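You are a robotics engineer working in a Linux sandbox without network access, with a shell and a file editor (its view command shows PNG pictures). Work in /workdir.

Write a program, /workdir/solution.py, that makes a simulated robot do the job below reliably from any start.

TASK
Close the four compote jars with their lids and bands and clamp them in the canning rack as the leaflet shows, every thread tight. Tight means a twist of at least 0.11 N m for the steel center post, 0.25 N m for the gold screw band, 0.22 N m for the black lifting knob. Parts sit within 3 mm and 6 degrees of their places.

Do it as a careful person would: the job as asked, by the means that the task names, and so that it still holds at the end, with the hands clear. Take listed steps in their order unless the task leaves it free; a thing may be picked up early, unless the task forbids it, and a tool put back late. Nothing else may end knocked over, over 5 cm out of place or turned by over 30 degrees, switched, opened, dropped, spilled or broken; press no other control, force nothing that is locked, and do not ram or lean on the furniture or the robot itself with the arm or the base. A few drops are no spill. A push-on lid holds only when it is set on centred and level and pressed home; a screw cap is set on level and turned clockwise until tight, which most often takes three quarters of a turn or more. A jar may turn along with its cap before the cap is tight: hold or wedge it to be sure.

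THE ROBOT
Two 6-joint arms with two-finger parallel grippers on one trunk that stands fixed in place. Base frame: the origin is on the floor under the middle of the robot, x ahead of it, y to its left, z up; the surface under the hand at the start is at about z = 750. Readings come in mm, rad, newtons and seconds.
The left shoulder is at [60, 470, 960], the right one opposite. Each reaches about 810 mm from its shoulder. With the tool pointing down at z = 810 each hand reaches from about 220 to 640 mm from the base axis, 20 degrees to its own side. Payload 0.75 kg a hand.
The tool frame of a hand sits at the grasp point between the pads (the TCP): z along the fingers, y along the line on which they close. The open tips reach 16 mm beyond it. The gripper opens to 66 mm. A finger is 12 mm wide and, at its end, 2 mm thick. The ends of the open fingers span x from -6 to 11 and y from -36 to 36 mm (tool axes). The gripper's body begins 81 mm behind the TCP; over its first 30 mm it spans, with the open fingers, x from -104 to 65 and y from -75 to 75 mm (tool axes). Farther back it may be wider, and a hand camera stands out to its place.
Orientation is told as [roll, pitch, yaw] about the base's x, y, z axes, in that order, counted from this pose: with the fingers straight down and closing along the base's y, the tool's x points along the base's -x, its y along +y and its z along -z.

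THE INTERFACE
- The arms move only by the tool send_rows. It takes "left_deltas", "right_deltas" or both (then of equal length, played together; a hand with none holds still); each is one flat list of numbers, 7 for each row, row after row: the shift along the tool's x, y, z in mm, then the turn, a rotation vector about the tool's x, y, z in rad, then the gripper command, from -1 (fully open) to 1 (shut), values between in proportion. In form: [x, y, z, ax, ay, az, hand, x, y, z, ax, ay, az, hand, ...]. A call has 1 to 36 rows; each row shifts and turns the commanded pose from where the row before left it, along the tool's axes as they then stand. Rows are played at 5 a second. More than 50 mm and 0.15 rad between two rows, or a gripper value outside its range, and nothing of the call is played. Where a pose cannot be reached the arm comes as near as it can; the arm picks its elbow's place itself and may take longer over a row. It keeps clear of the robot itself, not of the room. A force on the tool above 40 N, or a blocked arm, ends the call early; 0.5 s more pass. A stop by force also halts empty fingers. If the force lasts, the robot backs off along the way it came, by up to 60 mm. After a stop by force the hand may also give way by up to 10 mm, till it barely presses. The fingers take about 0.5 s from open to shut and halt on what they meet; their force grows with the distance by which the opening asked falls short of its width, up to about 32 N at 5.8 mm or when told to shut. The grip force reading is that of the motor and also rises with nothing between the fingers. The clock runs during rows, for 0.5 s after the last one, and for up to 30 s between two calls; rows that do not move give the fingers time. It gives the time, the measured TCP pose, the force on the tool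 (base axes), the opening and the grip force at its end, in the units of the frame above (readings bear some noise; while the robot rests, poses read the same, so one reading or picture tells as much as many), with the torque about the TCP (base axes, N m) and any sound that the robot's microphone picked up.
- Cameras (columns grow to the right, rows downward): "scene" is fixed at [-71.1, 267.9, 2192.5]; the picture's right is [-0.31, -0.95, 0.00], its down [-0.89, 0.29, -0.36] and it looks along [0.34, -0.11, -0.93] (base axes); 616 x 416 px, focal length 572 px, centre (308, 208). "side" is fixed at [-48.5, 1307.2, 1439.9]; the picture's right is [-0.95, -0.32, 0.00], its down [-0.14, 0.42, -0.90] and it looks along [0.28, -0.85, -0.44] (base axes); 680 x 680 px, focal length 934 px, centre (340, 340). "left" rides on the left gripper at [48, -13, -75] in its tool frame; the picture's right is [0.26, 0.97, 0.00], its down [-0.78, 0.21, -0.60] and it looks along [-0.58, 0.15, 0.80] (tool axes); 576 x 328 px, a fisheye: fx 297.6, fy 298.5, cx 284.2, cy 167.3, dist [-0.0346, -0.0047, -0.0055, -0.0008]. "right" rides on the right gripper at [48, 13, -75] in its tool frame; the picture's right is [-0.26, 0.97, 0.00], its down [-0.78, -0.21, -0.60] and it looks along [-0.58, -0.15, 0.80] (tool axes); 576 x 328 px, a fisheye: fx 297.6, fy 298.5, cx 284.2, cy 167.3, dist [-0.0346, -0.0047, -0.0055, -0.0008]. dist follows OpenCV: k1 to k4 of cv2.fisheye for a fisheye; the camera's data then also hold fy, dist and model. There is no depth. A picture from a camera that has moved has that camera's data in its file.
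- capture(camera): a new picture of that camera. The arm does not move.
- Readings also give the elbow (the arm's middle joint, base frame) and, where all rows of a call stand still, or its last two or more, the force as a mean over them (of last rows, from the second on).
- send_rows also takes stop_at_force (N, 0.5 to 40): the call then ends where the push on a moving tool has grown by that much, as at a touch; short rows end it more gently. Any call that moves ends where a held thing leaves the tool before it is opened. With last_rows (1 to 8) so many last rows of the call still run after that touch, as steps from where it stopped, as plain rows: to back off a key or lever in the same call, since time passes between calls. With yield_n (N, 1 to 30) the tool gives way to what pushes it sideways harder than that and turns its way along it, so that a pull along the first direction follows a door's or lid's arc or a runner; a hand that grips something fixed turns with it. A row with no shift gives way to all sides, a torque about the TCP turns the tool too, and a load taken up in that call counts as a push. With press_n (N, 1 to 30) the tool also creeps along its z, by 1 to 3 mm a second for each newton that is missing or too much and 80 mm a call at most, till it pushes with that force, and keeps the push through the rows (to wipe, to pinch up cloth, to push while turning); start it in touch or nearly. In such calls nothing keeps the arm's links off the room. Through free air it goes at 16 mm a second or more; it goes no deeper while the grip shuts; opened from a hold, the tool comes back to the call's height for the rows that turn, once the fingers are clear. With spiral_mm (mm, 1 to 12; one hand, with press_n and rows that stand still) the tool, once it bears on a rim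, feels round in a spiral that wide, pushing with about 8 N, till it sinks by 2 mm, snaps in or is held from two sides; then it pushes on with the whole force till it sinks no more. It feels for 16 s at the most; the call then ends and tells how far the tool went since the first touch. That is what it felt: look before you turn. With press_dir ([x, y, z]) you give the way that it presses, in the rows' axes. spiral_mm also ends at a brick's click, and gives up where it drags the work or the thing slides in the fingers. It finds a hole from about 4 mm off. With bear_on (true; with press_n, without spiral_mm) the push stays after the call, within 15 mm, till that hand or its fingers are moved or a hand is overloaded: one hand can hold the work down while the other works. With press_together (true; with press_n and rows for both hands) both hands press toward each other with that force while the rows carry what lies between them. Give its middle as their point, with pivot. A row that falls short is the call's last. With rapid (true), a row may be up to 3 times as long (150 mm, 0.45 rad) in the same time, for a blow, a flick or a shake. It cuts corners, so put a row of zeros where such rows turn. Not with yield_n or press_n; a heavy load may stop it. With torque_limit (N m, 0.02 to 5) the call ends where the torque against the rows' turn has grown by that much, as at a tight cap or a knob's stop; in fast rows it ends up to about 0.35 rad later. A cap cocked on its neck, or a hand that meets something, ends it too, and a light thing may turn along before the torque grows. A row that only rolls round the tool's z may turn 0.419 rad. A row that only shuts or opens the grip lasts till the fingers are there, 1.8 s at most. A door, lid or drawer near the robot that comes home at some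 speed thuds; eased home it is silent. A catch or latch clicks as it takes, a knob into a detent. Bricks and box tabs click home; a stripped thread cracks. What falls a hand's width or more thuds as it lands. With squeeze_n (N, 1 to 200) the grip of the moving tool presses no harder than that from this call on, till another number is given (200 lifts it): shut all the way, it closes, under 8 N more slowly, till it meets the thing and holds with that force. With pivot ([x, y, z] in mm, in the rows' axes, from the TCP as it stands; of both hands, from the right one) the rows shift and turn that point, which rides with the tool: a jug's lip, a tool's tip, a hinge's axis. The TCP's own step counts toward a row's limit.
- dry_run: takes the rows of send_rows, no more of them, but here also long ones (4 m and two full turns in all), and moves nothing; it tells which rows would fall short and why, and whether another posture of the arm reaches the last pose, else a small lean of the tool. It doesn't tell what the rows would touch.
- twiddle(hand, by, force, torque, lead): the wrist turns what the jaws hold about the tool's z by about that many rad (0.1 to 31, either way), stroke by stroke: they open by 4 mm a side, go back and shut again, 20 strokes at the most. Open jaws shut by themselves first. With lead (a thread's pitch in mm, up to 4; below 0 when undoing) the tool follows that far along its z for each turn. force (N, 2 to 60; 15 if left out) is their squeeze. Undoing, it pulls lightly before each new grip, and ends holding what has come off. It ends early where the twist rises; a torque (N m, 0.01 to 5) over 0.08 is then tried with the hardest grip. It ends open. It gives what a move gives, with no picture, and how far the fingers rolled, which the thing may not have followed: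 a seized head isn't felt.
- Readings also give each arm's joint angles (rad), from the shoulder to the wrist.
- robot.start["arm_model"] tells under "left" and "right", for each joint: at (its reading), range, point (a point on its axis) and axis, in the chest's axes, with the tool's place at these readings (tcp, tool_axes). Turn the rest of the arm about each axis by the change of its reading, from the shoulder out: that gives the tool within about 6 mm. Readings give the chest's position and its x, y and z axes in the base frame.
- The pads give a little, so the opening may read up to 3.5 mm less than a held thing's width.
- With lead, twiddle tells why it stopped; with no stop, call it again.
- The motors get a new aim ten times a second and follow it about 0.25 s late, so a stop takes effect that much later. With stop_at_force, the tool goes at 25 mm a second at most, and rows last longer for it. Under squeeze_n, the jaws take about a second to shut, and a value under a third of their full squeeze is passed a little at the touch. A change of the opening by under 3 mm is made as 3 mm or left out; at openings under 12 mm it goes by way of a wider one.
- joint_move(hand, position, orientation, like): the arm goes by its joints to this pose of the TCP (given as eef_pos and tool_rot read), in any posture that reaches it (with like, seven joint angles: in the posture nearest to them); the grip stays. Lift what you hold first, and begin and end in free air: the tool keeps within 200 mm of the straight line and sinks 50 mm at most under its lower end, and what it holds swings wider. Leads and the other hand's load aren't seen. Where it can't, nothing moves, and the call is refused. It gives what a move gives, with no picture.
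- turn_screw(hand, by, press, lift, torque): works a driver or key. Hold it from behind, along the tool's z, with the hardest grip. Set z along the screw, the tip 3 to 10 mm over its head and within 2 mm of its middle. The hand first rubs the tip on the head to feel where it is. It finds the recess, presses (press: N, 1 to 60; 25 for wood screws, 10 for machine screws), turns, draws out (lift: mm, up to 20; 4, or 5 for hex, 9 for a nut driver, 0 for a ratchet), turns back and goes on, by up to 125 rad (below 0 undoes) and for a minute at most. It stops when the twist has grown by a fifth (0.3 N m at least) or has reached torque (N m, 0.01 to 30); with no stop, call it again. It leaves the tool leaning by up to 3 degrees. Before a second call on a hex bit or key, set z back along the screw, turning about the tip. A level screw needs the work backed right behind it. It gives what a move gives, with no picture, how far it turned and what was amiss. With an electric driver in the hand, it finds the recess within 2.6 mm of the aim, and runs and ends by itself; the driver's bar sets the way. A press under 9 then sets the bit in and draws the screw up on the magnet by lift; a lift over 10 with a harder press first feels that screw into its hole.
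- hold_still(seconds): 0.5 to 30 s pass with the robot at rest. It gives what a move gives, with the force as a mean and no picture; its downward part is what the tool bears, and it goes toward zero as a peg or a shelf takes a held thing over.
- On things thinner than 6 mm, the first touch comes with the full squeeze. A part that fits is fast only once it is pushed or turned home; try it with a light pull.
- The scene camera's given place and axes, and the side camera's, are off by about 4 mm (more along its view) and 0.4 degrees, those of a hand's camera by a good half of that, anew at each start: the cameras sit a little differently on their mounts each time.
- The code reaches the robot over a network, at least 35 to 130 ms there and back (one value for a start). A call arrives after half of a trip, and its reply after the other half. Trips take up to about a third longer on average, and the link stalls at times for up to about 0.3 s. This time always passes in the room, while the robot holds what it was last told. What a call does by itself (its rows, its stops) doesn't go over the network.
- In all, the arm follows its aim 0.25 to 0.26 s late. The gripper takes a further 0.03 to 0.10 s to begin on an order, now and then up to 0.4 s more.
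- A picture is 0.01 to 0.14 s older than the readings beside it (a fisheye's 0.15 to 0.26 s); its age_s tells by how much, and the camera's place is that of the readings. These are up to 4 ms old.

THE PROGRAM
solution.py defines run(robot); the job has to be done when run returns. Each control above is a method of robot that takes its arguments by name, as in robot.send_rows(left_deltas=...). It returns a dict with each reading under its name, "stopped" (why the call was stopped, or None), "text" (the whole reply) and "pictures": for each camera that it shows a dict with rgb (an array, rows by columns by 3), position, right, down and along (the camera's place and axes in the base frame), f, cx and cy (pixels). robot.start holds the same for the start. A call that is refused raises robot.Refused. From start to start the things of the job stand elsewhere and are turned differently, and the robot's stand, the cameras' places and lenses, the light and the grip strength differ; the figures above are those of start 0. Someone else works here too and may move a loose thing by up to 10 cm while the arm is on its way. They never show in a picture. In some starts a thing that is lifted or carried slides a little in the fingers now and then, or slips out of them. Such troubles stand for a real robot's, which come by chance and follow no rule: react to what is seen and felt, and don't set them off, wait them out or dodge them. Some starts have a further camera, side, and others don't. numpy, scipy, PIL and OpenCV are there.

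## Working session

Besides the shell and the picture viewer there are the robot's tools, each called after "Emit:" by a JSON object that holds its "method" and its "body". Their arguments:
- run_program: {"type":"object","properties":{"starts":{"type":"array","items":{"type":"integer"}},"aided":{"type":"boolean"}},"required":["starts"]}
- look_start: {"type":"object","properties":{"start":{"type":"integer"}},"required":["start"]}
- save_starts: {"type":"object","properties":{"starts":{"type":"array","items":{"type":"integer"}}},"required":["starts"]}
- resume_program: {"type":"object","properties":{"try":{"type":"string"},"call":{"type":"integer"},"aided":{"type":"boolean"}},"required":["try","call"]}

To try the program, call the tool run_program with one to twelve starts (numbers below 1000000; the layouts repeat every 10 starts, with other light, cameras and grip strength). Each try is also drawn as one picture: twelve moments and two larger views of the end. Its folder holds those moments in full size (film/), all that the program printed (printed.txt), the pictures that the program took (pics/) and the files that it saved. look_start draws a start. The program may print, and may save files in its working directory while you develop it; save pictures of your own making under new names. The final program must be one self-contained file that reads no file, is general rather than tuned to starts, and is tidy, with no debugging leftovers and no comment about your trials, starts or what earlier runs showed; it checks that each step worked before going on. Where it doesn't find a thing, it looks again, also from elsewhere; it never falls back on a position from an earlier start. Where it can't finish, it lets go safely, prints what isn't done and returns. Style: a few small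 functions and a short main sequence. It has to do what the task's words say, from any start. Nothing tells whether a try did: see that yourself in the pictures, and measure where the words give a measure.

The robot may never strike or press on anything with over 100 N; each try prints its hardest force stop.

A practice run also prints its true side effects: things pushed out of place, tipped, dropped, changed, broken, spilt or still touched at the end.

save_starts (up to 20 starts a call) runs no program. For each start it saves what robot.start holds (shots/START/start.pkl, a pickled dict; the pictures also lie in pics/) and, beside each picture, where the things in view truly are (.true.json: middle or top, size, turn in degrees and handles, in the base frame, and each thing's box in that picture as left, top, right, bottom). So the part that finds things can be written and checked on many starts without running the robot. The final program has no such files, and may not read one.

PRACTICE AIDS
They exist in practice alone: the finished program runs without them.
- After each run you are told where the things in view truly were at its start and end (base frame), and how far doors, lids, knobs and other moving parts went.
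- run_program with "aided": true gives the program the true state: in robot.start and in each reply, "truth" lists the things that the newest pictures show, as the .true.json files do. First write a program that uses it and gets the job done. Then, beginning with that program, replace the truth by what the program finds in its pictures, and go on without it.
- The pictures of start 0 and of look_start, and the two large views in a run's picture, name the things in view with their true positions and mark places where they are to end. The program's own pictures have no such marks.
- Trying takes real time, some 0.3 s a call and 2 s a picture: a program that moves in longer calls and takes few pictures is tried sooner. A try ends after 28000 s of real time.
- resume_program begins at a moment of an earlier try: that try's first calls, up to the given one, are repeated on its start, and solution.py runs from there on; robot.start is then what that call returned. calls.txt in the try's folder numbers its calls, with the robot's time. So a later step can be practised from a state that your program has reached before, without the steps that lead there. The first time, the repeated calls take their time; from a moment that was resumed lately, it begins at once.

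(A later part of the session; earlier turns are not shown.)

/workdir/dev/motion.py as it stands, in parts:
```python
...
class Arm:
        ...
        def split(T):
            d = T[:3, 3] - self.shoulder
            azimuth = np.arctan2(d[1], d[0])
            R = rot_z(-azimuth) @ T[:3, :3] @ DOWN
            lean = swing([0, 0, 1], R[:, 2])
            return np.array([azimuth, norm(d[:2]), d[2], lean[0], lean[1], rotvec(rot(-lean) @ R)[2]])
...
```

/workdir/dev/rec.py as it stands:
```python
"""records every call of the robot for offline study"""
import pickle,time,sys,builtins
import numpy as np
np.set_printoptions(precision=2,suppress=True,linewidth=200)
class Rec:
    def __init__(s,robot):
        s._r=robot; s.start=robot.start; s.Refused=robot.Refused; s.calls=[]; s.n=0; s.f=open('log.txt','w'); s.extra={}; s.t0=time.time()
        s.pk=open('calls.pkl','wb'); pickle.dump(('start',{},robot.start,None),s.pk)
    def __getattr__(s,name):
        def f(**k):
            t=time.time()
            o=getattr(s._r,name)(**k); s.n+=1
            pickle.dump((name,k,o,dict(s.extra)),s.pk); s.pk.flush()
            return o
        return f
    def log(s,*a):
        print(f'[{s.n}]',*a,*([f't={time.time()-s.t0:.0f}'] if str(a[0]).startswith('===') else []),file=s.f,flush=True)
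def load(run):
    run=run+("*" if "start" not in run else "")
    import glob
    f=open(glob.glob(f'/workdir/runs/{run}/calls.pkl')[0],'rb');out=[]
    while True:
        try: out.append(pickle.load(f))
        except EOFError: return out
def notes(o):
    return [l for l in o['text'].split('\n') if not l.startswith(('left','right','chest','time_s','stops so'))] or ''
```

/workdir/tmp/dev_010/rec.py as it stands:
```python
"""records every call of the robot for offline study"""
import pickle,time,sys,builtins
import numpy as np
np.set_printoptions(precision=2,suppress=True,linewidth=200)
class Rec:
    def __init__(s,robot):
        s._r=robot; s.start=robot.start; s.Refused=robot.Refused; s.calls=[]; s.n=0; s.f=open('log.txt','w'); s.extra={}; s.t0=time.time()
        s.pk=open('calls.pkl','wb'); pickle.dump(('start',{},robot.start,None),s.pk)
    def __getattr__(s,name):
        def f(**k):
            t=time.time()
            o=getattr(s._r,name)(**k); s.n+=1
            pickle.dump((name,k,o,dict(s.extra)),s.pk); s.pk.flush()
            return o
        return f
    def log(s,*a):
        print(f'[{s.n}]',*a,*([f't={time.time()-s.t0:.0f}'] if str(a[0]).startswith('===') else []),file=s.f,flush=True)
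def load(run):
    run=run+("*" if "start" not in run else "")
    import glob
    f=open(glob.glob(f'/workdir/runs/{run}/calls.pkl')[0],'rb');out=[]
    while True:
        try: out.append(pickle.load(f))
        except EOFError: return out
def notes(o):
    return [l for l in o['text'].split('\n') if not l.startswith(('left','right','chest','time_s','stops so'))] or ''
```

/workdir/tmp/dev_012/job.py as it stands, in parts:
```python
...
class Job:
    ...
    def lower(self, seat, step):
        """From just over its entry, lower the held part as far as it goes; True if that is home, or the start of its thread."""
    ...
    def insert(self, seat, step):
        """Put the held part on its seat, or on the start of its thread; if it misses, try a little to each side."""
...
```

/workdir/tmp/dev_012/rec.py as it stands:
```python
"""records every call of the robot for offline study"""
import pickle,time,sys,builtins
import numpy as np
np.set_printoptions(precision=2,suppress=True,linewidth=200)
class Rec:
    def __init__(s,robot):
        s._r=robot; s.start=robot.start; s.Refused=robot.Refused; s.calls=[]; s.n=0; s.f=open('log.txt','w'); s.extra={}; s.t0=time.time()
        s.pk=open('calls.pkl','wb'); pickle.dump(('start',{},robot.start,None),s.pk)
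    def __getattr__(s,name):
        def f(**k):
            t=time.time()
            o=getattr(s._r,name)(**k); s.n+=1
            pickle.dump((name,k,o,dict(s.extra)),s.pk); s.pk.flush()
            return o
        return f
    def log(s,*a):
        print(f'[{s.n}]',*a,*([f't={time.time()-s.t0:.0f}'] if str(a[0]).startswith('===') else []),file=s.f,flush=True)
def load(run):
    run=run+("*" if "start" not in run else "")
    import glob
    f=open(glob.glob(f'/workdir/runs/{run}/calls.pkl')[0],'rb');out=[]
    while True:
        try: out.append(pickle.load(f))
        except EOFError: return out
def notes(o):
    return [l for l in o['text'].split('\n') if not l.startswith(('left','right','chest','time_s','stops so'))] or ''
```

Emit:
{"method": "run_program", "body": {"starts": [40,41,42,43,44,45,46,47,48,49], "aided": true}}

```text
start 40: the program ran to its end; ended at 1608 s after 1045 calls; force stops 0; side effects: none; picture: runs/013_start40/film.png
truly, at the start (base frame, mm): apple compote jar middle [665.0, 163.0, 775.0], turned -96.0 degrees; glass jar lid middle [439.0, -73.0, 769.0], turned 128.0 degrees; blueberry compote jar middle [374.0, 544.0, 793.0], turned -70.0 degrees; glass jar lid middle [260.0, 181.0, 765.0], turned -81.0 degrees; apple compote jar middle [414.0, 300.0, 793.0], turned 28.0 degrees; glass jar lid middle [284.0, -42.0, 769.0], turned 140.0 degrees; blueberry compote jar middle [326.0, 285.0, 793.0], turned 56.0 degrees; glass jar lid middle [284.0, -254.0, 769.0], turned 4.0 degrees; hold-down plate middle [570.0, 380.0, 769.0], turned 67.0 degrees; red collar middle [279.0, 16.0, 768.0], turned 108.0 degrees; steel center post middle [328.0, 70.0, 810.0], turned -90.0 degrees; gold screw band middle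 [511.0, -141.0, 772.0], turned 88.0 degrees; gold screw band middle [542.0, -250.0, 772.0], turned -64.0 degrees; gold screw band middle [364.0, -15.0, 772.0], turned -99.0 degrees; gold screw band middle [341.0, -180.0, 772.0], turned 64.0 degrees; black lifting knob middle [572.0, -124.0, 774.0], turned 73.0 degrees
truly, at the end (base frame, mm): apple compote jar middle [461.0, 83.0, 798.0], turned -33.0 degrees; glass jar lid middle [409.0, 136.0, 830.0], turned 176.0 degrees; blueberry compote jar middle [409.0, 136.0, 798.0], turned -123.0 degrees; glass jar lid middle [515.0, 135.0, 830.0], turned -106.0 degrees; apple compote jar middle [462.0, 189.0, 798.0], turned -34.0 degrees; glass jar lid middle [462.0, 189.0, 830.0], turned -124.0 degrees; blueberry compote jar middle [515.0, 135.0, 798.0], turned -63.0 degrees; glass jar lid middle [462.0, 83.0, 830.0], turned 8.0 degrees; hold-down plate middle [462.0, 136.0, 850.0], turned 89.0 degrees; red collar middle [462.0, 136.0, 864.0], turned 167.0 degrees; steel center post middle [462.0, 136.0, 830.0], turned 30.0 degrees; gold screw band middle [409.0, 136.0, 829.0], turned 129.0 degrees; gold screw band middle [461.0, 83.0, 829.0], turned -125.0 degrees; gold screw band middle [515.0, 135.0, 829.0], turned -90.0 degrees; gold screw band middle [462.0, 189.0, 829.0], turned 9.0 degrees; black lifting knob middle [462.0, 136.0, 883.0], turned 148.0 degrees

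start 41: the program ran to its end; ended at 1868 s after 1213 calls; force stops 1, the hardest at 40 N; side effects: none; picture: runs/013_start41/film.png
truly, at the start (base frame, mm): apple compote jar middle [282.0, 340.0, 793.0], turned 81.0 degrees; glass jar lid middle [260.0, 118.0, 765.0], turned -123.0 degrees; blueberry compote jar middle [297.0, 263.0, 793.0], turned 95.0 degrees; glass jar lid middle [296.0, -159.0, 769.0], turned -87.0 degrees; apple compote jar middle [291.0, 468.0, 793.0], turned 3.0 degrees; glass jar lid middle [542.0, -189.0, 769.0], turned -26.0 degrees; blueberry compote jar middle [540.0, 270.0, 793.0], turned -104.0 degrees; glass jar lid middle [502.0, -273.0, 769.0], turned 75.0 degrees; hold-down plate middle [521.0, 460.0, 769.0], turned -139.0 degrees; red collar middle [525.0, 12.0, 768.0], turned -18.0 degrees; steel center post middle [328.0, 70.0, 810.0], turned -90.0 degrees; gold screw band middle [421.0, -92.0, 772.0], turned -105.0 degrees; gold screw band middle [283.0, -304.0, 768.0], turned 0.0 degrees; gold screw band middle [418.0, -176.0, 772.0], turned -90.0 degrees; gold screw band middle [363.0, -271.0, 772.0], turned 25.0 degrees; black lifting knob middle [427.0, -6.0, 774.0], turned 0.0 degrees
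truly, at the end (base frame, mm): apple compote jar middle [461.0, 191.0, 798.0], turned 85.0 degrees; glass jar lid middle [512.0, 136.0, 830.0], turned -124.0 degrees; blueberry compote jar middle [512.0, 136.0, 798.0], turned -5.0 degrees; glass jar lid middle [462.0, 191.0, 830.0], turned 7.0 degrees; apple compote jar middle [457.0, 85.0, 798.0], turned 85.0 degrees; glass jar lid middle [406.0, 140.0, 830.0], turned 53.0 degrees; blueberry compote jar middle [406.0, 139.0, 798.0], turned -125.0 degrees; glass jar lid middle [457.0, 84.0, 830.0], turned -146.0 degrees; hold-down plate middle [459.0, 138.0, 850.0], turned 178.0 degrees; red collar middle [459.0, 138.0, 864.0], turned 16.0 degrees; steel center post middle [459.0, 138.0, 830.0], turned 29.0 degrees; gold screw band middle [512.0, 136.0, 829.0], turned -70.0 degrees; gold screw band middle [457.0, 85.0, 829.0], turned -52.0 degrees; gold screw band middle [461.0, 191.0, 829.0], turned -164.0 degrees; gold screw band middle [406.0, 139.0, 829.0], turned 55.0 degrees; black lifting knob middle [459.0, 138.0, 883.0], turned 35.0 degrees
the jar has moved: trying again
the arm was stopped on its way: trying again

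start 42: the program ran to its end; ended at 1563 s after 1011 calls; force stops 0; side effects: none; picture: runs/013_start42/film.png
truly, at the start (base frame, mm): apple compote jar middle [470.0, 295.0, 793.0], turned -84.0 degrees; glass jar lid middle [335.0, -253.0, 769.0], turned -20.0 degrees; blueberry compote jar middle [340.0, -62.0, 793.0], turned -115.0 degrees; glass jar lid middle [478.0, -250.0, 769.0], turned 145.0 degrees; apple compote jar middle [357.0, 267.0, 793.0], turned -68.0 degrees; glass jar lid middle [310.0, -366.0, 765.0], turned -1.0 degrees; blueberry compote jar middle [483.0, 42.0, 793.0], turned -164.0 degrees; glass jar lid middle [352.0, -491.0, 769.0], turned -148.0 degrees; hold-down plate middle [646.0, 172.0, 769.0], turned 4.0 degrees; red collar middle [397.0, -266.0, 768.0], turned -168.0 degrees; steel center post middle [378.0, -180.0, 810.0], turned -90.0 degrees; gold screw band middle [564.0, -409.0, 772.0], turned 40.0 degrees; gold screw band middle [564.0, -500.0, 772.0], turned 19.0 degrees; gold screw band middle [419.0, -399.0, 772.0], turned 114.0 degrees; gold screw band middle [468.0, -504.0, 772.0], turned -90.0 degrees; black lifting knob middle [566.0, -328.0, 774.0], turned -148.0 degrees
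truly, at the end (base frame, mm): apple compote jar middle [474.0, -211.0, 798.0], turned -151.0 degrees; glass jar lid middle [421.0, -160.0, 830.0], turned -69.0 degrees; blueberry compote jar middle [526.0, -157.0, 798.0], turned 0.0 degrees; glass jar lid middle [475.0, -211.0, 830.0], turned -175.0 degrees; apple compote jar middle [471.0, -106.0, 798.0], turned 149.0 degrees; glass jar lid middle [526.0, -157.0, 830.0], turned -16.0 degrees; blueberry compote jar middle [420.0, -160.0, 798.0], turned 119.0 degrees; glass jar lid middle [471.0, -106.0, 830.0], turned 169.0 degrees; hold-down plate middle [472.0, -159.0, 850.0], turned -88.0 degrees; red collar middle [472.0, -159.0, 864.0], turned 164.0 degrees; steel center post middle [473.0, -158.0, 830.0], turned 32.0 degrees; gold screw band middle [474.0, -211.0, 829.0], turned 85.0 degrees; gold screw band middle [420.0, -160.0, 829.0], turned -24.0 degrees; gold screw band middle [526.0, -157.0, 829.0], turned 53.0 degrees; gold screw band middle [471.0, -106.0, 829.0], turned -47.0 degrees; black lifting knob middle [473.0, -158.0, 883.0], turned -104.0 degrees
the lid has moved: trying again

start 43: the program ran to its end; ended at 1713 s after 1104 calls; force stops 0; side effects: none; picture: runs/013_start43/film.png
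truly, at the start (base frame, mm): apple compote jar middle [481.0, 287.0, 793.0], turned 119.0 degrees; glass jar lid middle [270.0, 73.0, 769.0], turned 132.0 degrees; blueberry compote jar middle [322.0, 252.0, 793.0], turned 99.0 degrees; glass jar lid middle [381.0, -39.0, 769.0], turned -1.0 degrees; apple compote jar middle [371.0, 517.0, 793.0], turned -88.0 degrees; glass jar lid middle [331.0, -150.0, 769.0], turned 95.0 degrees; blueberry compote jar middle [655.0, 251.0, 781.0], turned 97.0 degrees; glass jar lid middle [342.0, -269.0, 769.0], turned 108.0 degrees; hold-down plate middle [549.0, 453.0, 769.0], turned -57.0 degrees; red collar middle [258.0, 136.0, 762.0], turned 63.0 degrees; steel center post middle [328.0, 70.0, 810.0], turned -90.0 degrees; gold screw band middle [272.0, -4.0, 772.0], turned -96.0 degrees; gold screw band middle [457.0, -48.0, 772.0], turned -122.0 degrees; gold screw band middle [417.0, -134.0, 772.0], turned 107.0 degrees; gold screw band middle [519.0, -271.0, 772.0], turned 15.0 degrees; black lifting knob middle [582.0, -154.0, 774.0], turned -62.0 degrees
truly, at the end (base frame, mm): apple compote jar middle [461.0, 83.0, 798.0], turned -153.0 degrees; glass jar lid middle [514.0, 136.0, 830.0], turned -170.0 degrees; blueberry compote jar middle [515.0, 136.0, 798.0], turned -3.0 degrees; glass jar lid middle [462.0, 189.0, 830.0], turned 18.0 degrees; apple compote jar middle [462.0, 189.0, 798.0], turned -153.0 degrees; glass jar lid middle [409.0, 136.0, 830.0], turned 152.0 degrees; blueberry compote jar middle [409.0, 137.0, 798.0], turned 57.0 degrees; glass jar lid middle [461.0, 83.0, 830.0], turned -140.0 degrees; hold-down plate middle [461.0, 136.0, 850.0], turned -90.0 degrees; red collar middle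 [461.0, 136.0, 864.0], turned -156.0 degrees; steel center post middle [462.0, 136.0, 830.0], turned 30.0 degrees; gold screw band middle [515.0, 136.0, 829.0], turned -88.0 degrees; gold screw band middle [462.0, 189.0, 829.0], turned -176.0 degrees; gold screw band middle [409.0, 137.0, 829.0], turned 149.0 degrees; gold screw band middle [461.0, 83.0, 829.0], turned -123.0 degrees; black lifting knob middle [462.0, 136.0, 883.0], turned -8.0 degrees
the jar is not where it was seen: trying again

start 44: the program ran to its end; ended at 1030 s after 608 calls; force stops 0; side effects: none; picture: runs/013_start44/film.png
truly, at the start (base frame, mm): apple compote jar middle [488.0, 130.0, 793.0], turned -80.0 degrees; glass jar lid middle [307.0, -27.0, 764.0], turned 20.0 degrees; blueberry compote jar middle [428.0, 214.0, 793.0], turned -157.0 degrees; glass jar lid middle [461.0, -179.0, 769.0], turned 103.0 degrees; apple compote jar middle [333.0, 369.0, 793.0], turned -119.0 degrees; glass jar lid middle [347.0, -405.0, 769.0], turned 11.0 degrees; blueberry compote jar middle [377.0, 107.0, 793.0], turned -130.0 degrees; glass jar lid middle [309.0, -195.0, 765.0], turned 171.0 degrees; hold-down plate middle [549.0, 342.0, 769.0], turned 90.0 degrees; red collar middle [308.0, -105.0, 762.0], turned -155.0 degrees; steel center post middle [378.0, -80.0, 810.0], turned -90.0 degrees; gold screw band middle [547.0, -388.0, 772.0], turned 146.0 degrees; gold screw band middle [452.0, -274.0, 772.0], turned 17.0 degrees; gold screw band middle [455.0, -354.0, 772.0], turned 1.0 degrees; gold screw band middle [544.0, -257.0, 772.0], turned 161.0 degrees; black lifting knob middle [611.0, -285.0, 774.0], turned 5.0 degrees
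truly, at the end (base frame, mm): apple compote jar middle [460.0, -105.0, 798.0], turned -27.0 degrees; glass jar lid middle [133.0, -118.0, 53.0], turned 78.0 degrees; blueberry compote jar middle [412.0, -160.0, 798.0], turned -117.0 degrees; glass jar lid middle [412.0, -160.0, 830.0], turned 110.0 degrees; apple compote jar middle [468.0, -211.0, 798.0], turned -27.0 degrees; glass jar lid middle [517.0, -155.0, 830.0], turned -2.0 degrees; blueberry compote jar middle [516.0, -155.0, 798.0], turned -57.0 degrees; glass jar lid middle [460.0, -106.0, 830.0], turned 143.0 degrees; hold-down plate middle [549.0, 342.0, 769.0], turned 90.0 degrees; red collar middle [308.0, -105.0, 762.0], turned -155.0 degrees; steel center post middle [464.0, -158.0, 830.0], turned 33.0 degrees; gold screw band middle [547.0, -388.0, 772.0], turned 146.0 degrees; gold screw band middle [395.0, -283.0, 772.0], turned 17.0 degrees; gold screw band middle [455.0, -354.0, 772.0], turned 1.0 degrees; gold screw band middle [526.0, -296.0, 772.0], turned 161.0 degrees; black lifting knob middle [611.0, -285.0, 774.0], turned 5.0 degrees
the jar has moved: trying again
the lid is not held as it should be: trying again
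there is no way to move the lid: trying again
the lid has moved: trying again
there is no way to move the lid: trying again
the lid has moved: trying again
the lid has moved: trying again
there is no way to move the lid: trying again
the lid has moved: trying again
there is no way to move the lid: trying again
b.attempt(job.fit,name)
    ~~~~~~~~~~~^^^^^^^^^^^^^^
  File "/workdir/dev/job.py", line 453, in attempt
    raise Trouble('a step failed again and again')
hand.Trouble: a step failed again and again

start 45: the program ran to its end; ended at 1753 s after 1058 calls; force stops 0; side effects: none; picture: runs/013_start45/film.png
truly, at the start (base frame, mm): apple compote jar middle [597.0, 298.0, 793.0], turned -20.0 degrees; glass jar lid middle [259.0, 57.0, 765.0], turned 26.0 degrees; blueberry compote jar middle [428.0, 298.0, 793.0], turned 114.0 degrees; glass jar lid middle [260.0, 171.0, 765.0], turned -155.0 degrees; apple compote jar middle [326.0, 523.0, 793.0], turned 25.0 degrees; glass jar lid middle [545.0, -179.0, 769.0], turned 19.0 degrees; blueberry compote jar middle [294.0, 342.0, 793.0], turned 89.0 degrees; glass jar lid middle [323.0, -297.0, 765.0], turned 79.0 degrees; hold-down plate middle [499.0, 448.0, 769.0], turned -99.0 degrees; red collar middle [370.0, -38.0, 768.0], turned -124.0 degrees; steel center post middle [328.0, 70.0, 810.0], turned -90.0 degrees; gold screw band middle [456.0, 0.0, 772.0], turned -102.0 degrees; gold screw band middle [260.0, -100.0, 770.0], turned -1.0 degrees; gold screw band middle [514.0, -265.0, 772.0], turned 159.0 degrees; gold screw band middle [451.0, -157.0, 772.0], turned -171.0 degrees; black lifting knob middle [272.0, -32.0, 774.0], turned -137.0 degrees
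truly, at the end (base frame, mm): apple compote jar middle [463.0, 82.0, 798.0], turned 26.0 degrees; glass jar lid middle [465.0, 189.0, 830.0], turned 1.0 degrees; blueberry compote jar middle [411.0, 136.0, 798.0], turned 176.0 degrees; glass jar lid middle [516.0, 135.0, 830.0], turned -148.0 degrees; apple compote jar middle [465.0, 188.0, 798.0], turned -34.0 degrees; glass jar lid middle [411.0, 136.0, 830.0], turned 97.0 degrees; blueberry compote jar middle [517.0, 134.0, 798.0], turned -64.0 degrees; glass jar lid middle [463.0, 82.0, 830.0], turned -113.0 degrees; hold-down plate middle [464.0, 136.0, 850.0], turned -91.0 degrees; red collar middle [463.0, 135.0, 864.0], turned -66.0 degrees; steel center post middle [464.0, 135.0, 830.0], turned 29.0 degrees; gold screw band middle [465.0, 188.0, 829.0], turned 178.0 degrees; gold screw band middle [517.0, 134.0, 829.0], turned 33.0 degrees; gold screw band middle [463.0, 82.0, 829.0], turned 126.0 degrees; gold screw band middle [411.0, 136.0, 829.0], turned -157.0 degrees; black lifting knob middle [464.0, 135.0, 883.0], turned -56.0 degrees
the fingers missed the band: trying again

start 46: the program ran to its end; ended at 1815 s after 1145 calls; force stops 0; side effects: none; picture: runs/013_start46/film.png
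truly, at the start (base frame, mm): apple compote jar middle [329.0, 104.0, 793.0], turned 117.0 degrees; glass jar lid middle [358.0, -362.0, 769.0], turned 23.0 degrees; blueberry compote jar middle [352.0, 316.0, 793.0], turned -66.0 degrees; glass jar lid middle [432.0, -189.0, 769.0], turned 165.0 degrees; apple compote jar middle [331.0, 416.0, 793.0], turned 149.0 degrees; glass jar lid middle [321.0, -189.0, 769.0], turned -91.0 degrees; blueberry compote jar middle [365.0, 231.0, 793.0], turned -164.0 degrees; glass jar lid middle [609.0, -308.0, 769.0], turned -102.0 degrees; hold-down plate middle [545.0, 254.0, 769.0], turned 113.0 degrees; red collar middle [359.0, -299.0, 768.0], turned -112.0 degrees; steel center post middle [378.0, -30.0, 810.0], turned -90.0 degrees; gold screw band middle [623.0, -98.0, 772.0], turned -96.0 degrees; gold screw band middle [564.0, -375.0, 772.0], turned 90.0 degrees; gold screw band middle [480.0, -405.0, 768.0], turned 104.0 degrees; gold screw band middle [559.0, -212.0, 772.0], turned -100.0 degrees; black lifting knob middle [536.0, -298.0, 774.0], turned 31.0 degrees
truly, at the end (base frame, mm): apple compote jar middle [438.0, 69.0, 798.0], turned -90.0 degrees; glass jar lid middle [382.0, 119.0, 830.0], turned 132.0 degrees; blueberry compote jar middle [489.0, 123.0, 798.0], turned 179.0 degrees; glass jar lid middle [435.0, 174.0, 830.0], turned -155.0 degrees; apple compote jar middle [434.0, 175.0, 798.0], turned 89.0 degrees; glass jar lid middle [489.0, 124.0, 830.0], turned -9.0 degrees; blueberry compote jar middle [383.0, 119.0, 798.0], turned -119.0 degrees; glass jar lid middle [438.0, 68.0, 830.0], turned -38.0 degrees; hold-down plate middle [436.0, 122.0, 850.0], turned 180.0 degrees; red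 collar middle [436.0, 122.0, 864.0], turned -61.0 degrees; steel center post middle [436.0, 122.0, 830.0], turned 33.0 degrees; gold screw band middle [489.0, 123.0, 829.0], turned -75.0 degrees; gold screw band middle [438.0, 69.0, 829.0], turned 69.0 degrees; gold screw band middle [383.0, 119.0, 829.0], turned -138.0 degrees; gold screw band middle [434.0, 175.0, 829.0], turned -102.0 degrees; black lifting knob middle [436.0, 122.0, 883.0], turned 92.0 degrees

start 47: the program ran to its end; ended at 1616 s after 1016 calls; force stops 0; side effects: none; picture: runs/013_start47/film.png
truly, at the start (base frame, mm): apple compote jar middle [319.0, -196.0, 793.0], turned -178.0 degrees; glass jar lid middle [440.0, 12.0, 769.0], turned 124.0 degrees; blueberry compote jar middle [410.0, 129.0, 793.0], turned -113.0 degrees; glass jar lid middle [360.0, -94.0, 769.0], turned 159.0 degrees; apple compote jar middle [320.0, 143.0, 793.0], turned -37.0 degrees; glass jar lid middle [536.0, -492.0, 769.0], turned 4.0 degrees; blueberry compote jar middle [492.0, 220.0, 793.0], turned -157.0 degrees; glass jar lid middle [350.0, -505.0, 769.0], turned 108.0 degrees; hold-down plate middle [651.0, 171.0, 769.0], turned -54.0 degrees; red collar middle [525.0, -347.0, 768.0], turned 13.0 degrees; steel center post middle [378.0, -180.0, 810.0], turned -90.0 degrees; gold screw band middle [508.0, -279.0, 772.0], turned 163.0 degrees; gold screw band middle [313.0, -312.0, 771.0], turned -89.0 degrees; gold screw band middle [592.0, -428.0, 772.0], turned -88.0 degrees; gold screw band middle [466.0, -458.0, 772.0], turned -176.0 degrees; black lifting knob middle [580.0, -331.0, 774.0], turned 60.0 degrees
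truly, at the end (base frame, mm): apple compote jar middle [472.0, -106.0, 798.0], turned 88.0 degrees; glass jar lid middle [474.0, -212.0, 830.0], turned 23.0 degrees; blueberry compote jar middle [526.0, -158.0, 798.0], turned -62.0 degrees; glass jar lid middle [420.0, -160.0, 830.0], turned 111.0 degrees; apple compote jar middle [474.0, -212.0, 798.0], turned -32.0 degrees; glass jar lid middle [473.0, -106.0, 830.0], turned -39.0 degrees; blueberry compote jar middle [420.0, -160.0, 798.0], turned 178.0 degrees; glass jar lid middle [526.0, -159.0, 830.0], turned 105.0 degrees; hold-down plate middle [472.0, -159.0, 850.0], turned -179.0 degrees; red collar middle [472.0, -159.0, 864.0], turned -2.0 degrees; steel center post middle [473.0, -159.0, 830.0], turned 31.0 degrees; gold screw band middle [420.0, -160.0, 829.0], turned 39.0 degrees; gold screw band middle [526.0, -158.0, 829.0], turned -166.0 degrees; gold screw band middle [474.0, -212.0, 829.0], turned -39.0 degrees; gold screw band middle [472.0, -106.0, 829.0], turned -137.0 degrees; black lifting knob middle [473.0, -159.0, 883.0], turned 121.0 degrees
the fingers missed the lid: trying again

start 48: the program ran to its end; ended at 1171 s after 684 calls; force stops 0; side effects: none; picture: runs/013_start48/film.png
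truly, at the start (base frame, mm): apple compote jar middle [653.0, 405.0, 793.0], turned -156.0 degrees; glass jar lid middle [312.0, -198.0, 766.0], turned -98.0 degrees; blueberry compote jar middle [526.0, 528.0, 793.0], turned -6.0 degrees; glass jar lid middle [595.0, -86.0, 769.0], turned -179.0 degrees; apple compote jar middle [347.0, 202.0, 793.0], turned 36.0 degrees; glass jar lid middle [626.0, 35.0, 769.0], turned -156.0 degrees; blueberry compote jar middle [367.0, 391.0, 793.0], turned -142.0 degrees; glass jar lid middle [325.0, -107.0, 769.0], turned -164.0 degrees; hold-down plate middle [381.0, 598.0, 769.0], turned 87.0 degrees; red collar middle [466.0, 332.0, 768.0], turned -144.0 degrees; steel center post middle [378.0, 120.0, 810.0], turned -90.0 degrees; gold screw band middle [470.0, 10.0, 772.0], turned 9.0 degrees; gold screw band middle [338.0, 50.0, 772.0], turned 96.0 degrees; gold screw band middle [414.0, -138.0, 772.0], turned 82.0 degrees; gold screw band middle [516.0, -200.0, 772.0], turned 104.0 degrees; black lifting knob middle [588.0, -178.0, 774.0], turned -61.0 degrees
truly, at the end (base frame, mm): apple compote jar middle [471.0, 215.0, 798.0], turned 107.0 degrees; glass jar lid middle [312.0, -198.0, 766.0], turned -99.0 degrees; blueberry compote jar middle [436.0, 149.0, 798.0], turned 17.0 degrees; glass jar lid middle [595.0, -86.0, 769.0], turned -180.0 degrees; apple compote jar middle [588.0, 344.0, 793.0], turned 135.0 degrees; glass jar lid middle [626.0, 35.0, 769.0], turned -156.0 degrees; blueberry compote jar middle [538.0, 180.0, 798.0], turned 77.0 degrees; glass jar lid middle [325.0, -107.0, 769.0], turned -164.0 degrees; hold-down plate middle [381.0, 598.0, 769.0], turned 87.0 degrees; red collar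 middle [466.0, 332.0, 768.0], turned -145.0 degrees; steel center post middle [487.0, 165.0, 830.0], turned 44.0 degrees; gold screw band middle [470.0, 10.0, 772.0], turned 9.0 degrees; gold screw band middle [338.0, 50.0, 772.0], turned 96.0 degrees; gold screw band middle [414.0, -138.0, 772.0], turned 82.0 degrees; gold screw band middle [516.0, -200.0, 772.0], turned 104.0 degrees; black lifting knob middle [588.0, -178.0, 774.0], turned -61.0 degrees
the jar is not held as it should be: trying again
the jar is not where it was seen: trying again
the jar is not where it was seen: trying again
the jar is not where it was seen: trying again
the jar is not where it was seen: trying again
  return _methods._mean(a, axis=axis, dtype=dtype,
  ret = ret.dtype.type(ret / rcount)
the jar is not where it was seen: trying again
the jar has moved: trying again
the jar has moved: trying again
the jar is not where it was seen: trying again
the jar is not where it was seen: trying again
the jar has slid in the fingers: trying again
the jar has slid in the fingers: trying again
the jar has slid in the fingers: trying again
the jar has slid in the fingers: trying again
the jar has slid in the fingers: trying again
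the jar has slid in the fingers: trying again
the jar has slid in the fingers: trying again
the jar has slid in the fingers: trying again
the jar has slid in the fingers: trying again
b.attempt(job.fit,name)
    ~~~~~~~~~~~^^^^^^^^^^^^^^
  File "/workdir/dev/job.py", line 453, in attempt
    raise Trouble('a step failed again and again')
hand.Trouble: a step failed again and again

start 49: the program ran to its end; ended at 373 s after 227 calls; force stops 0; side effects: canning post on the floor; picture: runs/013_start49/film.png
truly, at the start (base frame, mm): apple compote jar middle [464.0, 112.0, 793.0], turned -64.0 degrees; glass jar lid middle [310.0, -344.0, 765.0], turned 51.0 degrees; blueberry compote jar middle [350.0, 240.0, 793.0], turned -84.0 degrees; glass jar lid middle [309.0, -52.0, 764.0], turned 122.0 degrees; apple compote jar middle [595.0, 117.0, 793.0], turned 44.0 degrees; glass jar lid middle [623.0, -330.0, 769.0], turned -36.0 degrees; blueberry compote jar middle [369.0, 334.0, 793.0], turned 113.0 degrees; glass jar lid middle [346.0, -226.0, 769.0], turned 91.0 degrees; hold-down plate middle [593.0, 344.0, 769.0], turned 139.0 degrees; red collar middle [568.0, -144.0, 768.0], turned 114.0 degrees; steel center post middle [378.0, -80.0, 810.0], turned -90.0 degrees; gold screw band middle [468.0, -170.0, 772.0], turned -90.0 degrees; gold screw band middle [427.0, -280.0, 772.0], turned -124.0 degrees; gold screw band middle [574.0, -232.0, 772.0], turned -161.0 degrees; gold screw band middle [324.0, -448.0, 767.0], turned 93.0 degrees; black lifting knob middle [540.0, -453.0, 763.0], turned -95.0 degrees
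truly, at the end (base frame, mm): apple compote jar middle [464.0, 112.0, 793.0], turned -64.0 degrees; glass jar lid middle [310.0, -344.0, 765.0], turned 51.0 degrees; blueberry compote jar middle [350.0, 240.0, 793.0], turned -84.0 degrees; glass jar lid middle [297.0, -27.0, 759.0], turned 109.0 degrees; apple compote jar middle [595.0, 117.0, 793.0], turned 44.0 degrees; glass jar lid middle [623.0, -330.0, 769.0], turned -36.0 degrees; blueberry compote jar middle [369.0, 334.0, 793.0], turned 113.0 degrees; glass jar lid middle [346.0, -226.0, 769.0], turned 91.0 degrees; hold-down plate middle [593.0, 344.0, 769.0], turned 139.0 degrees; red collar middle [566.0, -371.0, 768.0], turned 92.0 degrees; steel center post middle [238.0, -190.0, 9.0], turned 118.0 degrees; gold screw band middle [510.0, -308.0, 772.0], turned -112.0 degrees; gold screw band middle [427.0, -280.0, 772.0], turned -124.0 degrees; gold screw band middle [574.0, -232.0, 772.0], turned -161.0 degrees; gold screw band middle [324.0, -448.0, 767.0], turned 93.0 degrees; black lifting knob middle [540.0, -453.0, 763.0], turned -95.0 degrees
the post is not held as it should be: trying again
the post has moved: trying again
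there is no way to move the post: trying again
the post has moved: trying again
the post is not where it was seen: trying again
the post has moved: trying again
the post has moved: trying again
there is no way to move the post: trying again
b.attempt(job.fit,name)
    ~~~~~~~~~~~^^^^^^^^^^^^^^
  File "/workdir/dev/job.py", line 453, in attempt
    raise Trouble('a step failed again and again')
hand.Trouble: a step failed again and again
```

```bash
cd /workdir; for s in 40 41 42 43 45 46 47; do echo $s $(grep -E "=== done" runs/013_start$s/log.txt) retries: $(grep -c "lined up [1-9]" runs/013_start$s/log.txt) notsettled $(grep -c "settled not" runs/013_start$s/log.txt); done; sed -n '/=== fit post/,$p' runs/013_start49/log.txt | cut -c1-200 | head -70
```

```text
40 [1045] === done t=3004 retries: 1 notsettled 4
41 [1213] === done t=3436 retries: 0 notsettled 10
42 [1011] === done t=3017 retries: 1 notsettled 4
43 [1104] === done t=3166 retries: 0 notsettled 8
45 [1058] === done t=3212 retries: 0 notsettled 6
46 [1145] === done t=3362 retries: 0 notsettled 5
47 [1016] === done t=3044 retries: 0 notsettled 3
[95] === fit post t=296
[96] survey plate(592,346)0.48 band(579,-232)0.66 band(429,-279)0.63 band(513,-307)0.58 band(325,-447)0.40 lid(309,-340)0.49 lid(307,-47)0.41 lid(347,-226)0.31 lid(626,-330)0.26 collar(568,-369)0.58 k
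[97] travel right [379.3 -71.9 918.0] safe 896.00 err [-1.14 -0.15 -0.23] None
[98]   upright post [380.8 -77.5 762.7] 0.62 75
[99] travel right [381.9 -76.9 888.8] safe 896.83 err [0.96 0.41 -0.54] None
[100]   again [0.18 -0.05 -0.13] 0.44 64
[104]     settled 4
[106]     settled 1
[107]   gripped True 17.40 [1.87 -0.04 49.5] [-1.00 -1.80 5.50]
[107]   room 74.76
[108] travel right [469.5 -149.4 858.7] safe 849.95 err [-79.9 69.4 -7.06] stopped in row 5 (right hand): the held thing left the tool; the commanded pose is now the measured one
[108] !!! the post is not held as it should be
[112] === fit post t=330
[113] travel right [300.0 -620.0 1020.0] safe 820.30 err [-0.34 1.57 4.76] None
[114] survey plate(592,346)0.48 band(579,-232)0.65 band(429,-279)0.63 band(513,-307)0.59 band(325,-447)0.39 lid(309,-340)0.49 lid(307,-47)0.40 lid(347,-226)0.30 lid(626,-330)0.26 collar(568,-369)0.58 
[115] travel right [385.0 -22.5 918.0] safe 896.00 err [-2.64 1.39 -0.01] None
[116]   upright post [392.6 -39.8 761.8] 0.24 34
[116]   tilted [373.6 -50.9 775.2] [0.78 0.63 -0.02] 0.73 101
[116] move aside post right 2 [410.8 -20.7 774.2] to [306.2 -74.6 788.0] tilt 91.17
[117] travel right [407.0 -23.8 815.6] safe 823.65 err [0.40 -3.36 -2.54] None
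[118]   again [0.44 0.33 -0.14] 0.83 102
[121]     settled 3
[129]     settled 7
[130]   gripped True 20.00 [42.9 0.56 11.0] [0.90 2.80 0.00]
[131] travel right [340.0 -100.9 821.0] safe 822.50 err [0.59 -0.64 2.03] None
[132]   held [1.25 0.32 0.74 0.24 -0.89 1.20] 0.66 73 at [42.2 0.26 12.3] gap 20.00
[134]     settled 2
[135]   set down [-0.19 0.40 -2.27] [-2.60 -2.80 -1.10]
[139] travel right [344.1 -104.1 858.5] safe 836.48 err [0.96 0.07 1.10] None
[140]   upright post [374.9 -112.7 762.1] 0.13 19
[140]   tilted [298.2 -81.3 773.6] [0.85 -0.52 -0.01] 0.47 60
[140] move aside post right 0 [339.2 -106.2 773.1] to [344.1 -104.1 762.0] tilt 90.62
[141] travel right [344.2 -109.2 813.1] safe 822.15 err [-1.18 -0.19 -0.67] None
[142]   again [1.11 2.91 2.21] 0.69 75
[143]     settled 1
[145]     settled 1
[146]   gripped True 19.80 [41.2 0.06 19.5] [0.90 -0.90 5.90]
[147] travel right [336.5 -99.5 828.7] safe 819.20 err [-2.09 0.36 -3.67] None
[148]   slid? 0.26 0.00 [-1677.5 -7.00 -343.8 -1.59 11.3 -0.03]
[148]   held [0.80 0.54 -0.02 0.93 2.75 -0.25] 0.26 26 at [41.0 0.52 20.4] gap 17.40
[160]     settled not
[161]   set down [1.06 4.13 13.3] [0.20 -1.40 0.70]
[165] travel right [344.1 -104.1 918.0] safe 896.00 err [8.87 1.32 41.6] None
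[166]   upright post [395.5 -113.8 749.9] 0.12 17
[166]   tilted [361.6 -138.4 767.0] [0.66 0.73 0.18] 0.27 35
[167] travel right [344.1 -104.1 948.0] safe 896.00 err [-4.09 -9.75 -6.87] None
[168]   upright post [375.8 -132.6 749.9] 0.23 33
[168]   tilted [402.7 -119.1 749.3] [-0.10 -0.04 0.99] 0.44 63
[169] travel right [399.6 -120.5 875.9] safe 883.90 err [-10.8 -7.42 0.37] None
[170]   again [4.76 -6.07 -0.52] 0.06 8
[170] !!! the post has moved
[173] === fit post t=465
[174] travel right [300.0 -620.0 1020.0] safe 883.90 err [-9.81 -7.70 8.43] None
[175] survey plate(592,346)0.48 band(579,-232)0.65 band(429,-279)0.63 band(513,-307)0.58 band(325,-447)0.40 lid(309,-340)0.48 lid(297,-23)0.33 lid(347,-226)0.31 lid(626,-330)0.26 collar(568,-369)0.58 
[176] travel right [369.8 -199.1 918.0] safe 896.00 err [-12.3 -4.05 -2.59] None
[177]   upright post [343.0 -211.9 750.0] 0.23 28
[177]   tilted [394.3 -210.2 766.8] [-0.26 0.96 0.08] 0.29 36
[178] travel right [369.8 -199.1 948.0] safe 896.00 err [-10.5 12.3 10.6] None
[179]   upright post [337.4 -201.2 761.9] 0.13 18
[179]   tilted [432.6 -239.1 765.0] [-0.71 0.71 -0.02] 0.35 29
[179] !!! there is no way to move the post
[182] === fit post t=489
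[183] travel right [300.0 -620.0 1020.0] safe 820.30 err [-16.8 -1.90 3.29] None
[184] survey plate(592,346)0.48 band(579,-232)0.66 band(429,-279)0.63 band(513,-307)0.59 band(325,-447)0.39 lid(309,-340)0.48 lid(297,-23)0.33 lid(347,-226)0.31 lid(626,-330)0.26 collar(568,-369)0.58 
[185] travel right [369.8 -199.1 918.0] safe 896.00 err [-16.1 -11.8 -7.47] None
[186]   upright post [338.5 -194.0 750.0] 0.20 29
[186]   tilted [330.6 -197.4 751.1] [0.00 -0.05 1.00] 0.39 56
[187] travel right [331.4 -198.8 877.5] safe 885.48 err [-10.9 -8.19 1.98] None
[188]   again [0.08 -1.50 0.06] 0.12 17
[188] !!! the post has moved
```

```bash
cd /workdir; cat > dev/tr.py <<'EOF'
"""dev only: truth trace: python3 dev/tr.py RUN first last word"""
import sys; sys.path.insert(0,'/workdir/dev')
from rec import *
c=load(sys.argv[1]);a,b=int(sys.argv[2]),int(sys.argv[3]);w=sys.argv[4];last=None
for i,(n,k,o,e) in enumerate(c):
    if not a<=i<=b: continue
    s=' '.join(f"{[round(x) for x in v.get('centre')]}/{v.get('yaw'):.0f}/t{v.get('tilt')}" for v in (o.get('truth') or []) if w in v['name'] and (w!='jar' or 'lid' not in v['name']))
    side='left' if 'left_deltas' in k or k.get('hand')=='left' else 'right'
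    ex=[l for l in o['text'].split('\n') if 'sound' in l.lower() or l.startswith('stopped')]
    print(i,n[:4],k.get('camera',side)[0],o.get(side+'_eef_pos',''),o.get(side+'_finger_gap',''),s if s!=last else '=',ex or '');last=s
EOF
python3 dev/tr.py 013_start49 105 150 post | cut -c1-220
```

```text
105 send r [380.2, -83.3, 818.4] 38.0 [378, -80, 810]/-90/t0 
106 send r [380.5, -83.0, 812.4] 38.0 = 
107 send r [380.8, -83.2, 811.6] 17.4 [378, -80, 810]/-98/t1 
108 send r [388.5, -86.3, 851.1] 0.0 [410, -22, 771]/129/t90 ['stopped in row 5 (right hand): the held thing left the tool; the commanded pose is now the measured one']
109 join r [388.3, -86.7, 848.1] 0.0 = 
110 send r [387.9, -86.8, 848.6] 0.0 = 
111 send r [388.4, -86.3, 848.9] 14.0 = 
112 send r [389.0, -85.2, 903.4] 14.0 = 
113 send r [293.2, -618.7, 1023.6] 14.0 = 
114 capt s   = 
115 send r [382.1, -27.1, 917.5] 66.0 = 
116 capt r   = 
117 send r [406.8, -33.3, 812.7] 38.0 = 
118 capt r   = 
119 send r [410.2, -29.1, 808.1] 38.0 = 
120 send r [409.8, -28.1, 808.2] 38.0 = 
121 send r [406.1, -29.1, 808.3] 38.0 = 
122 send r [406.3, -30.1, 786.7] 38.0 = 
123 send r [405.7, -30.9, 781.5] 38.0 = 
124 send r [405.5, -31.1, 780.2] 38.0 = 
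125 send r [406.6, -29.6, 779.0] 38.0 = 
126 send r [407.0, -28.8, 779.1] 38.0 = 
127 send r [406.2, -30.6, 779.5] 38.0 = 
128 send r [406.0, -30.3, 780.8] 38.0 = 
129 send r [407.0, -29.9, 784.3] 38.0 = 
130 send r [407.4, -30.0, 784.8] 20.0 [410, -22, 772]/129/t90 
131 send r [339.6, -107.8, 822.6] 20.0 [342, -108, 810]/52/t89 
132 capt r   = 
133 send r [341.9, -102.2, 809.7] 20.0 [345, -102, 797]/52/t90 
134 send r [340.7, -103.2, 806.6] 20.0 [344, -103, 793]/53/t90 
135 send r [338.2, -106.4, 797.0] 20.0 [341, -107, 784]/53/t90 
136 send r [337.7, -106.3, 797.1] 20.0 [340, -107, 784]/53/t90 
137 send r [338.5, -106.9, 797.3] 38.0 [337, -107, 771]/58/t90 
138 send r [341.2, -106.1, 873.2] 38.0 = 
139 send r [344.1, -110.3, 859.0] 66.0 = 
140 capt r   = 
141 send r [340.4, -115.4, 811.5] 38.0 = 
142 capt r   = 
143 send r [338.9, -115.4, 804.2] 38.0 = 
144 send r [333.1, -110.9, 785.9] 38.0 = 
145 send r [333.8, -108.3, 782.0] 38.0 = 
146 send r [333.1, -108.6, 781.6] 19.8 [338, -106, 771]/58/t90 
147 send r [335.2, -100.6, 830.2] 17.4 [345, -109, 828]/28/t11 
148 capt r   = 
149 send r [336.6, -99.0, 825.5] 17.4 [346, -108, 824]/28/t10 
150 send r [336.7, -99.0, 825.5] 17.4 = 
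```

```bash
cd /workdir; cat > dev/ev.py <<'EOF'
"""dev only: stops and sounds of runs"""
import sys,glob,os; sys.path.insert(0,'/workdir/dev')
from rec import *
for r in sorted(glob.glob('/workdir/runs/'+sys.argv[1]+'*')):
    r=os.path.basename(r);c=load(r)
    for i,(n,k,o,e) in enumerate(c[1:],1):
        ex=[l[:110] for l in notes(o) if l.strip() and 'torque grew' not in l and n!='capture' and not l.startswith('truth')]
        if ex: print(r,i,n,ex)
EOF
python3 dev/ev.py 013 | cut -c1-250 | head -60; grep -h -n "!!!" runs/013_start4[1-7]/log.txt | head -30
```

```text
013_start41 970 send_rows ['stopped in row 7 (right hand): the force on the tool passed its limit at 40 N (the readings are from after the']
013_start44 498 send_rows ['stopped in row 5 (right hand): the held thing left the tool; the commanded pose is now the measured one']
013_start44 499 joint_move ['heard: thud']
013_start45 655 send_rows ['stopped in row 1 (right hand): the held thing left the tool; the commanded pose is now the measured one']
013_start48 147 send_rows ['heard: thud', 'stopped in row 13 (left hand): the held thing left the tool; the commanded pose is now the measured one']
013_start48 390 send_rows ['the left forearm leant on something, up to 28 N']
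013_start48 391 send_rows ['the left forearm leant on something, up to 37 N', 'hardest press of base, trunk or arm so far: 37 N']
013_start48 392 send_rows ['the left forearm leant on something, up to 47 N', 'hardest press of base, trunk or arm so far: 47 N', 'stopped in row 3 (left hand): the arm was blocked (forearm on something outside); the commanded pose is now th']
013_start48 393 joint_move ['the left forearm leant on something, up to 17 N', 'hardest press of base, trunk or arm so far: 47 N']
013_start48 394 send_rows ['the left forearm leant on something, up to 44 N', 'hardest press of base, trunk or arm so far: 47 N']
013_start48 395 send_rows ['the left forearm leant on something, up to 44 N', 'hardest press of base, trunk or arm so far: 47 N']
013_start48 396 send_rows ['the left forearm leant on something, up to 24 N', 'hardest press of base, trunk or arm so far: 47 N']
013_start48 397 send_rows ['the left forearm leant on something, up to 32 N', 'hardest press of base, trunk or arm so far: 47 N']
013_start48 398 send_rows ['the left forearm leant on something, up to 24 N', 'hardest press of base, trunk or arm so far: 47 N']
013_start48 400 send_rows ['hardest press of base, trunk or arm so far: 47 N']
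013_start48 402 send_rows ['hardest press of base, trunk or arm so far: 47 N']
013_start48 403 send_rows ['hardest press of base, trunk or arm so far: 47 N']
013_start48 404 send_rows ['hardest press of base, trunk or arm so far: 47 N']
013_start48 405 send_rows ['hardest press of base, trunk or arm so far: 47 N']
013_start48 406 send_rows ['hardest press of base, trunk or arm so far: 47 N']
013_start48 407 send_rows ['hardest press of base, trunk or arm so far: 47 N']
013_start48 408 send_rows ['hardest press of base, trunk or arm so far: 47 N']
013_start48 409 send_rows ['hardest press of base, trunk or arm so far: 47 N']
013_start48 410 send_rows ['hardest press of base, trunk or arm so far: 47 N']
013_start48 412 send_rows ['hardest press of base, trunk or arm so far: 47 N']
013_start48 414 send_rows ['hardest press of base, trunk or arm so far: 47 N']
013_start48 415 send_rows ['hardest press of base, trunk or arm so far: 47 N']
013_start48 416 send_rows ['hardest press of base, trunk or arm so far: 47 N']
013_start48 417 send_rows ['hardest press of base, trunk or arm so far: 47 N']
013_start48 418 send_rows ['hardest press of base, trunk or arm so far: 47 N']
013_start48 419 send_rows ['hardest press of base, trunk or arm so far: 47 N']
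013_start48 420 send_rows ['hardest press of base, trunk or arm so far: 47 N']
013_start48 421 send_rows ['hardest press of base, trunk or arm so far: 47 N']
013_start48 422 send_rows ['hardest press of base, trunk or arm so far: 47 N']
013_start48 423 send_rows ['hardest press of base, trunk or arm so far: 47 N']
013_start48 425 send_rows ['hardest press of base, trunk or arm so far: 47 N']
013_start48 427 send_rows ['hardest press of base, trunk or arm so far: 47 N']
013_start48 429 send_rows ['hardest press of base, trunk or arm so far: 47 N']
013_start48 430 send_rows ['hardest press of base, trunk or arm so far: 47 N']
013_start48 431 send_rows ['hardest press of base, trunk or arm so far: 47 N']
013_start48 432 send_rows ['hardest press of base, trunk or arm so far: 47 N']
013_start48 433 send_rows ['hardest press of base, trunk or arm so far: 47 N']
013_start48 434 send_rows ['hardest press of base, trunk or arm so far: 47 N']
013_start48 435 send_rows ['hardest press of base, trunk or arm so far: 47 N']
013_start48 436 send_rows ['hardest press of base, trunk or arm so far: 47 N']
013_start48 437 send_rows ['hardest press of base, trunk or arm so far: 47 N']
013_start48 438 send_rows ['hardest press of base, trunk or arm so far: 47 N']
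013_start48 439 send_rows ['hardest press of base, trunk or arm so far: 47 N']
013_start48 440 send_rows ['hardest press of base, trunk or arm so far: 47 N']
013_start48 441 send_rows ['hardest press of base, trunk or arm so far: 47 N']
013_start48 442 send_rows ['hardest press of base, trunk or arm so far: 47 N']
013_start48 443 send_rows ['hardest press of base, trunk or arm so far: 47 N']
013_start48 445 send_rows ['hardest press of base, trunk or arm so far: 47 N']
013_start48 447 send_rows ['hardest press of base, trunk or arm so far: 47 N']
013_start48 448 send_rows ['hardest press of base, trunk or arm so far: 47 N']
013_start48 449 send_rows ['hardest press of base, trunk or arm so far: 47 N']
013_start48 450 send_rows ['hardest press of base, trunk or arm so far: 47 N']
013_start48 451 send_rows ['hardest press of base, trunk or arm so far: 47 N']
013_start48 452 send_rows ['hardest press of base, trunk or arm so far: 47 N']
013_start48 453 send_rows ['hardest press of base, trunk or arm so far: 47 N']
73:[106] !!! the jar has moved
678:[970] !!! the arm was stopped on its way
344:[452] !!! the lid has moved
78:[105] !!! the jar is not where it was seen
133:[196] !!! the jar has moved
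372:[498] !!! the lid is not held as it should be
404:[536] !!! there is no way to move the lid
417:[547] !!! the lid has moved
424:[554] !!! there is no way to move the lid
440:[567] !!! the lid has moved
453:[578] !!! the lid has moved
460:[585] !!! there is no way to move the lid
473:[596] !!! the lid has moved
483:[605] !!! there is no way to move the lid
479:[654] !!! the fingers missed the band
313:[437] !!! the fingers missed the lid
```

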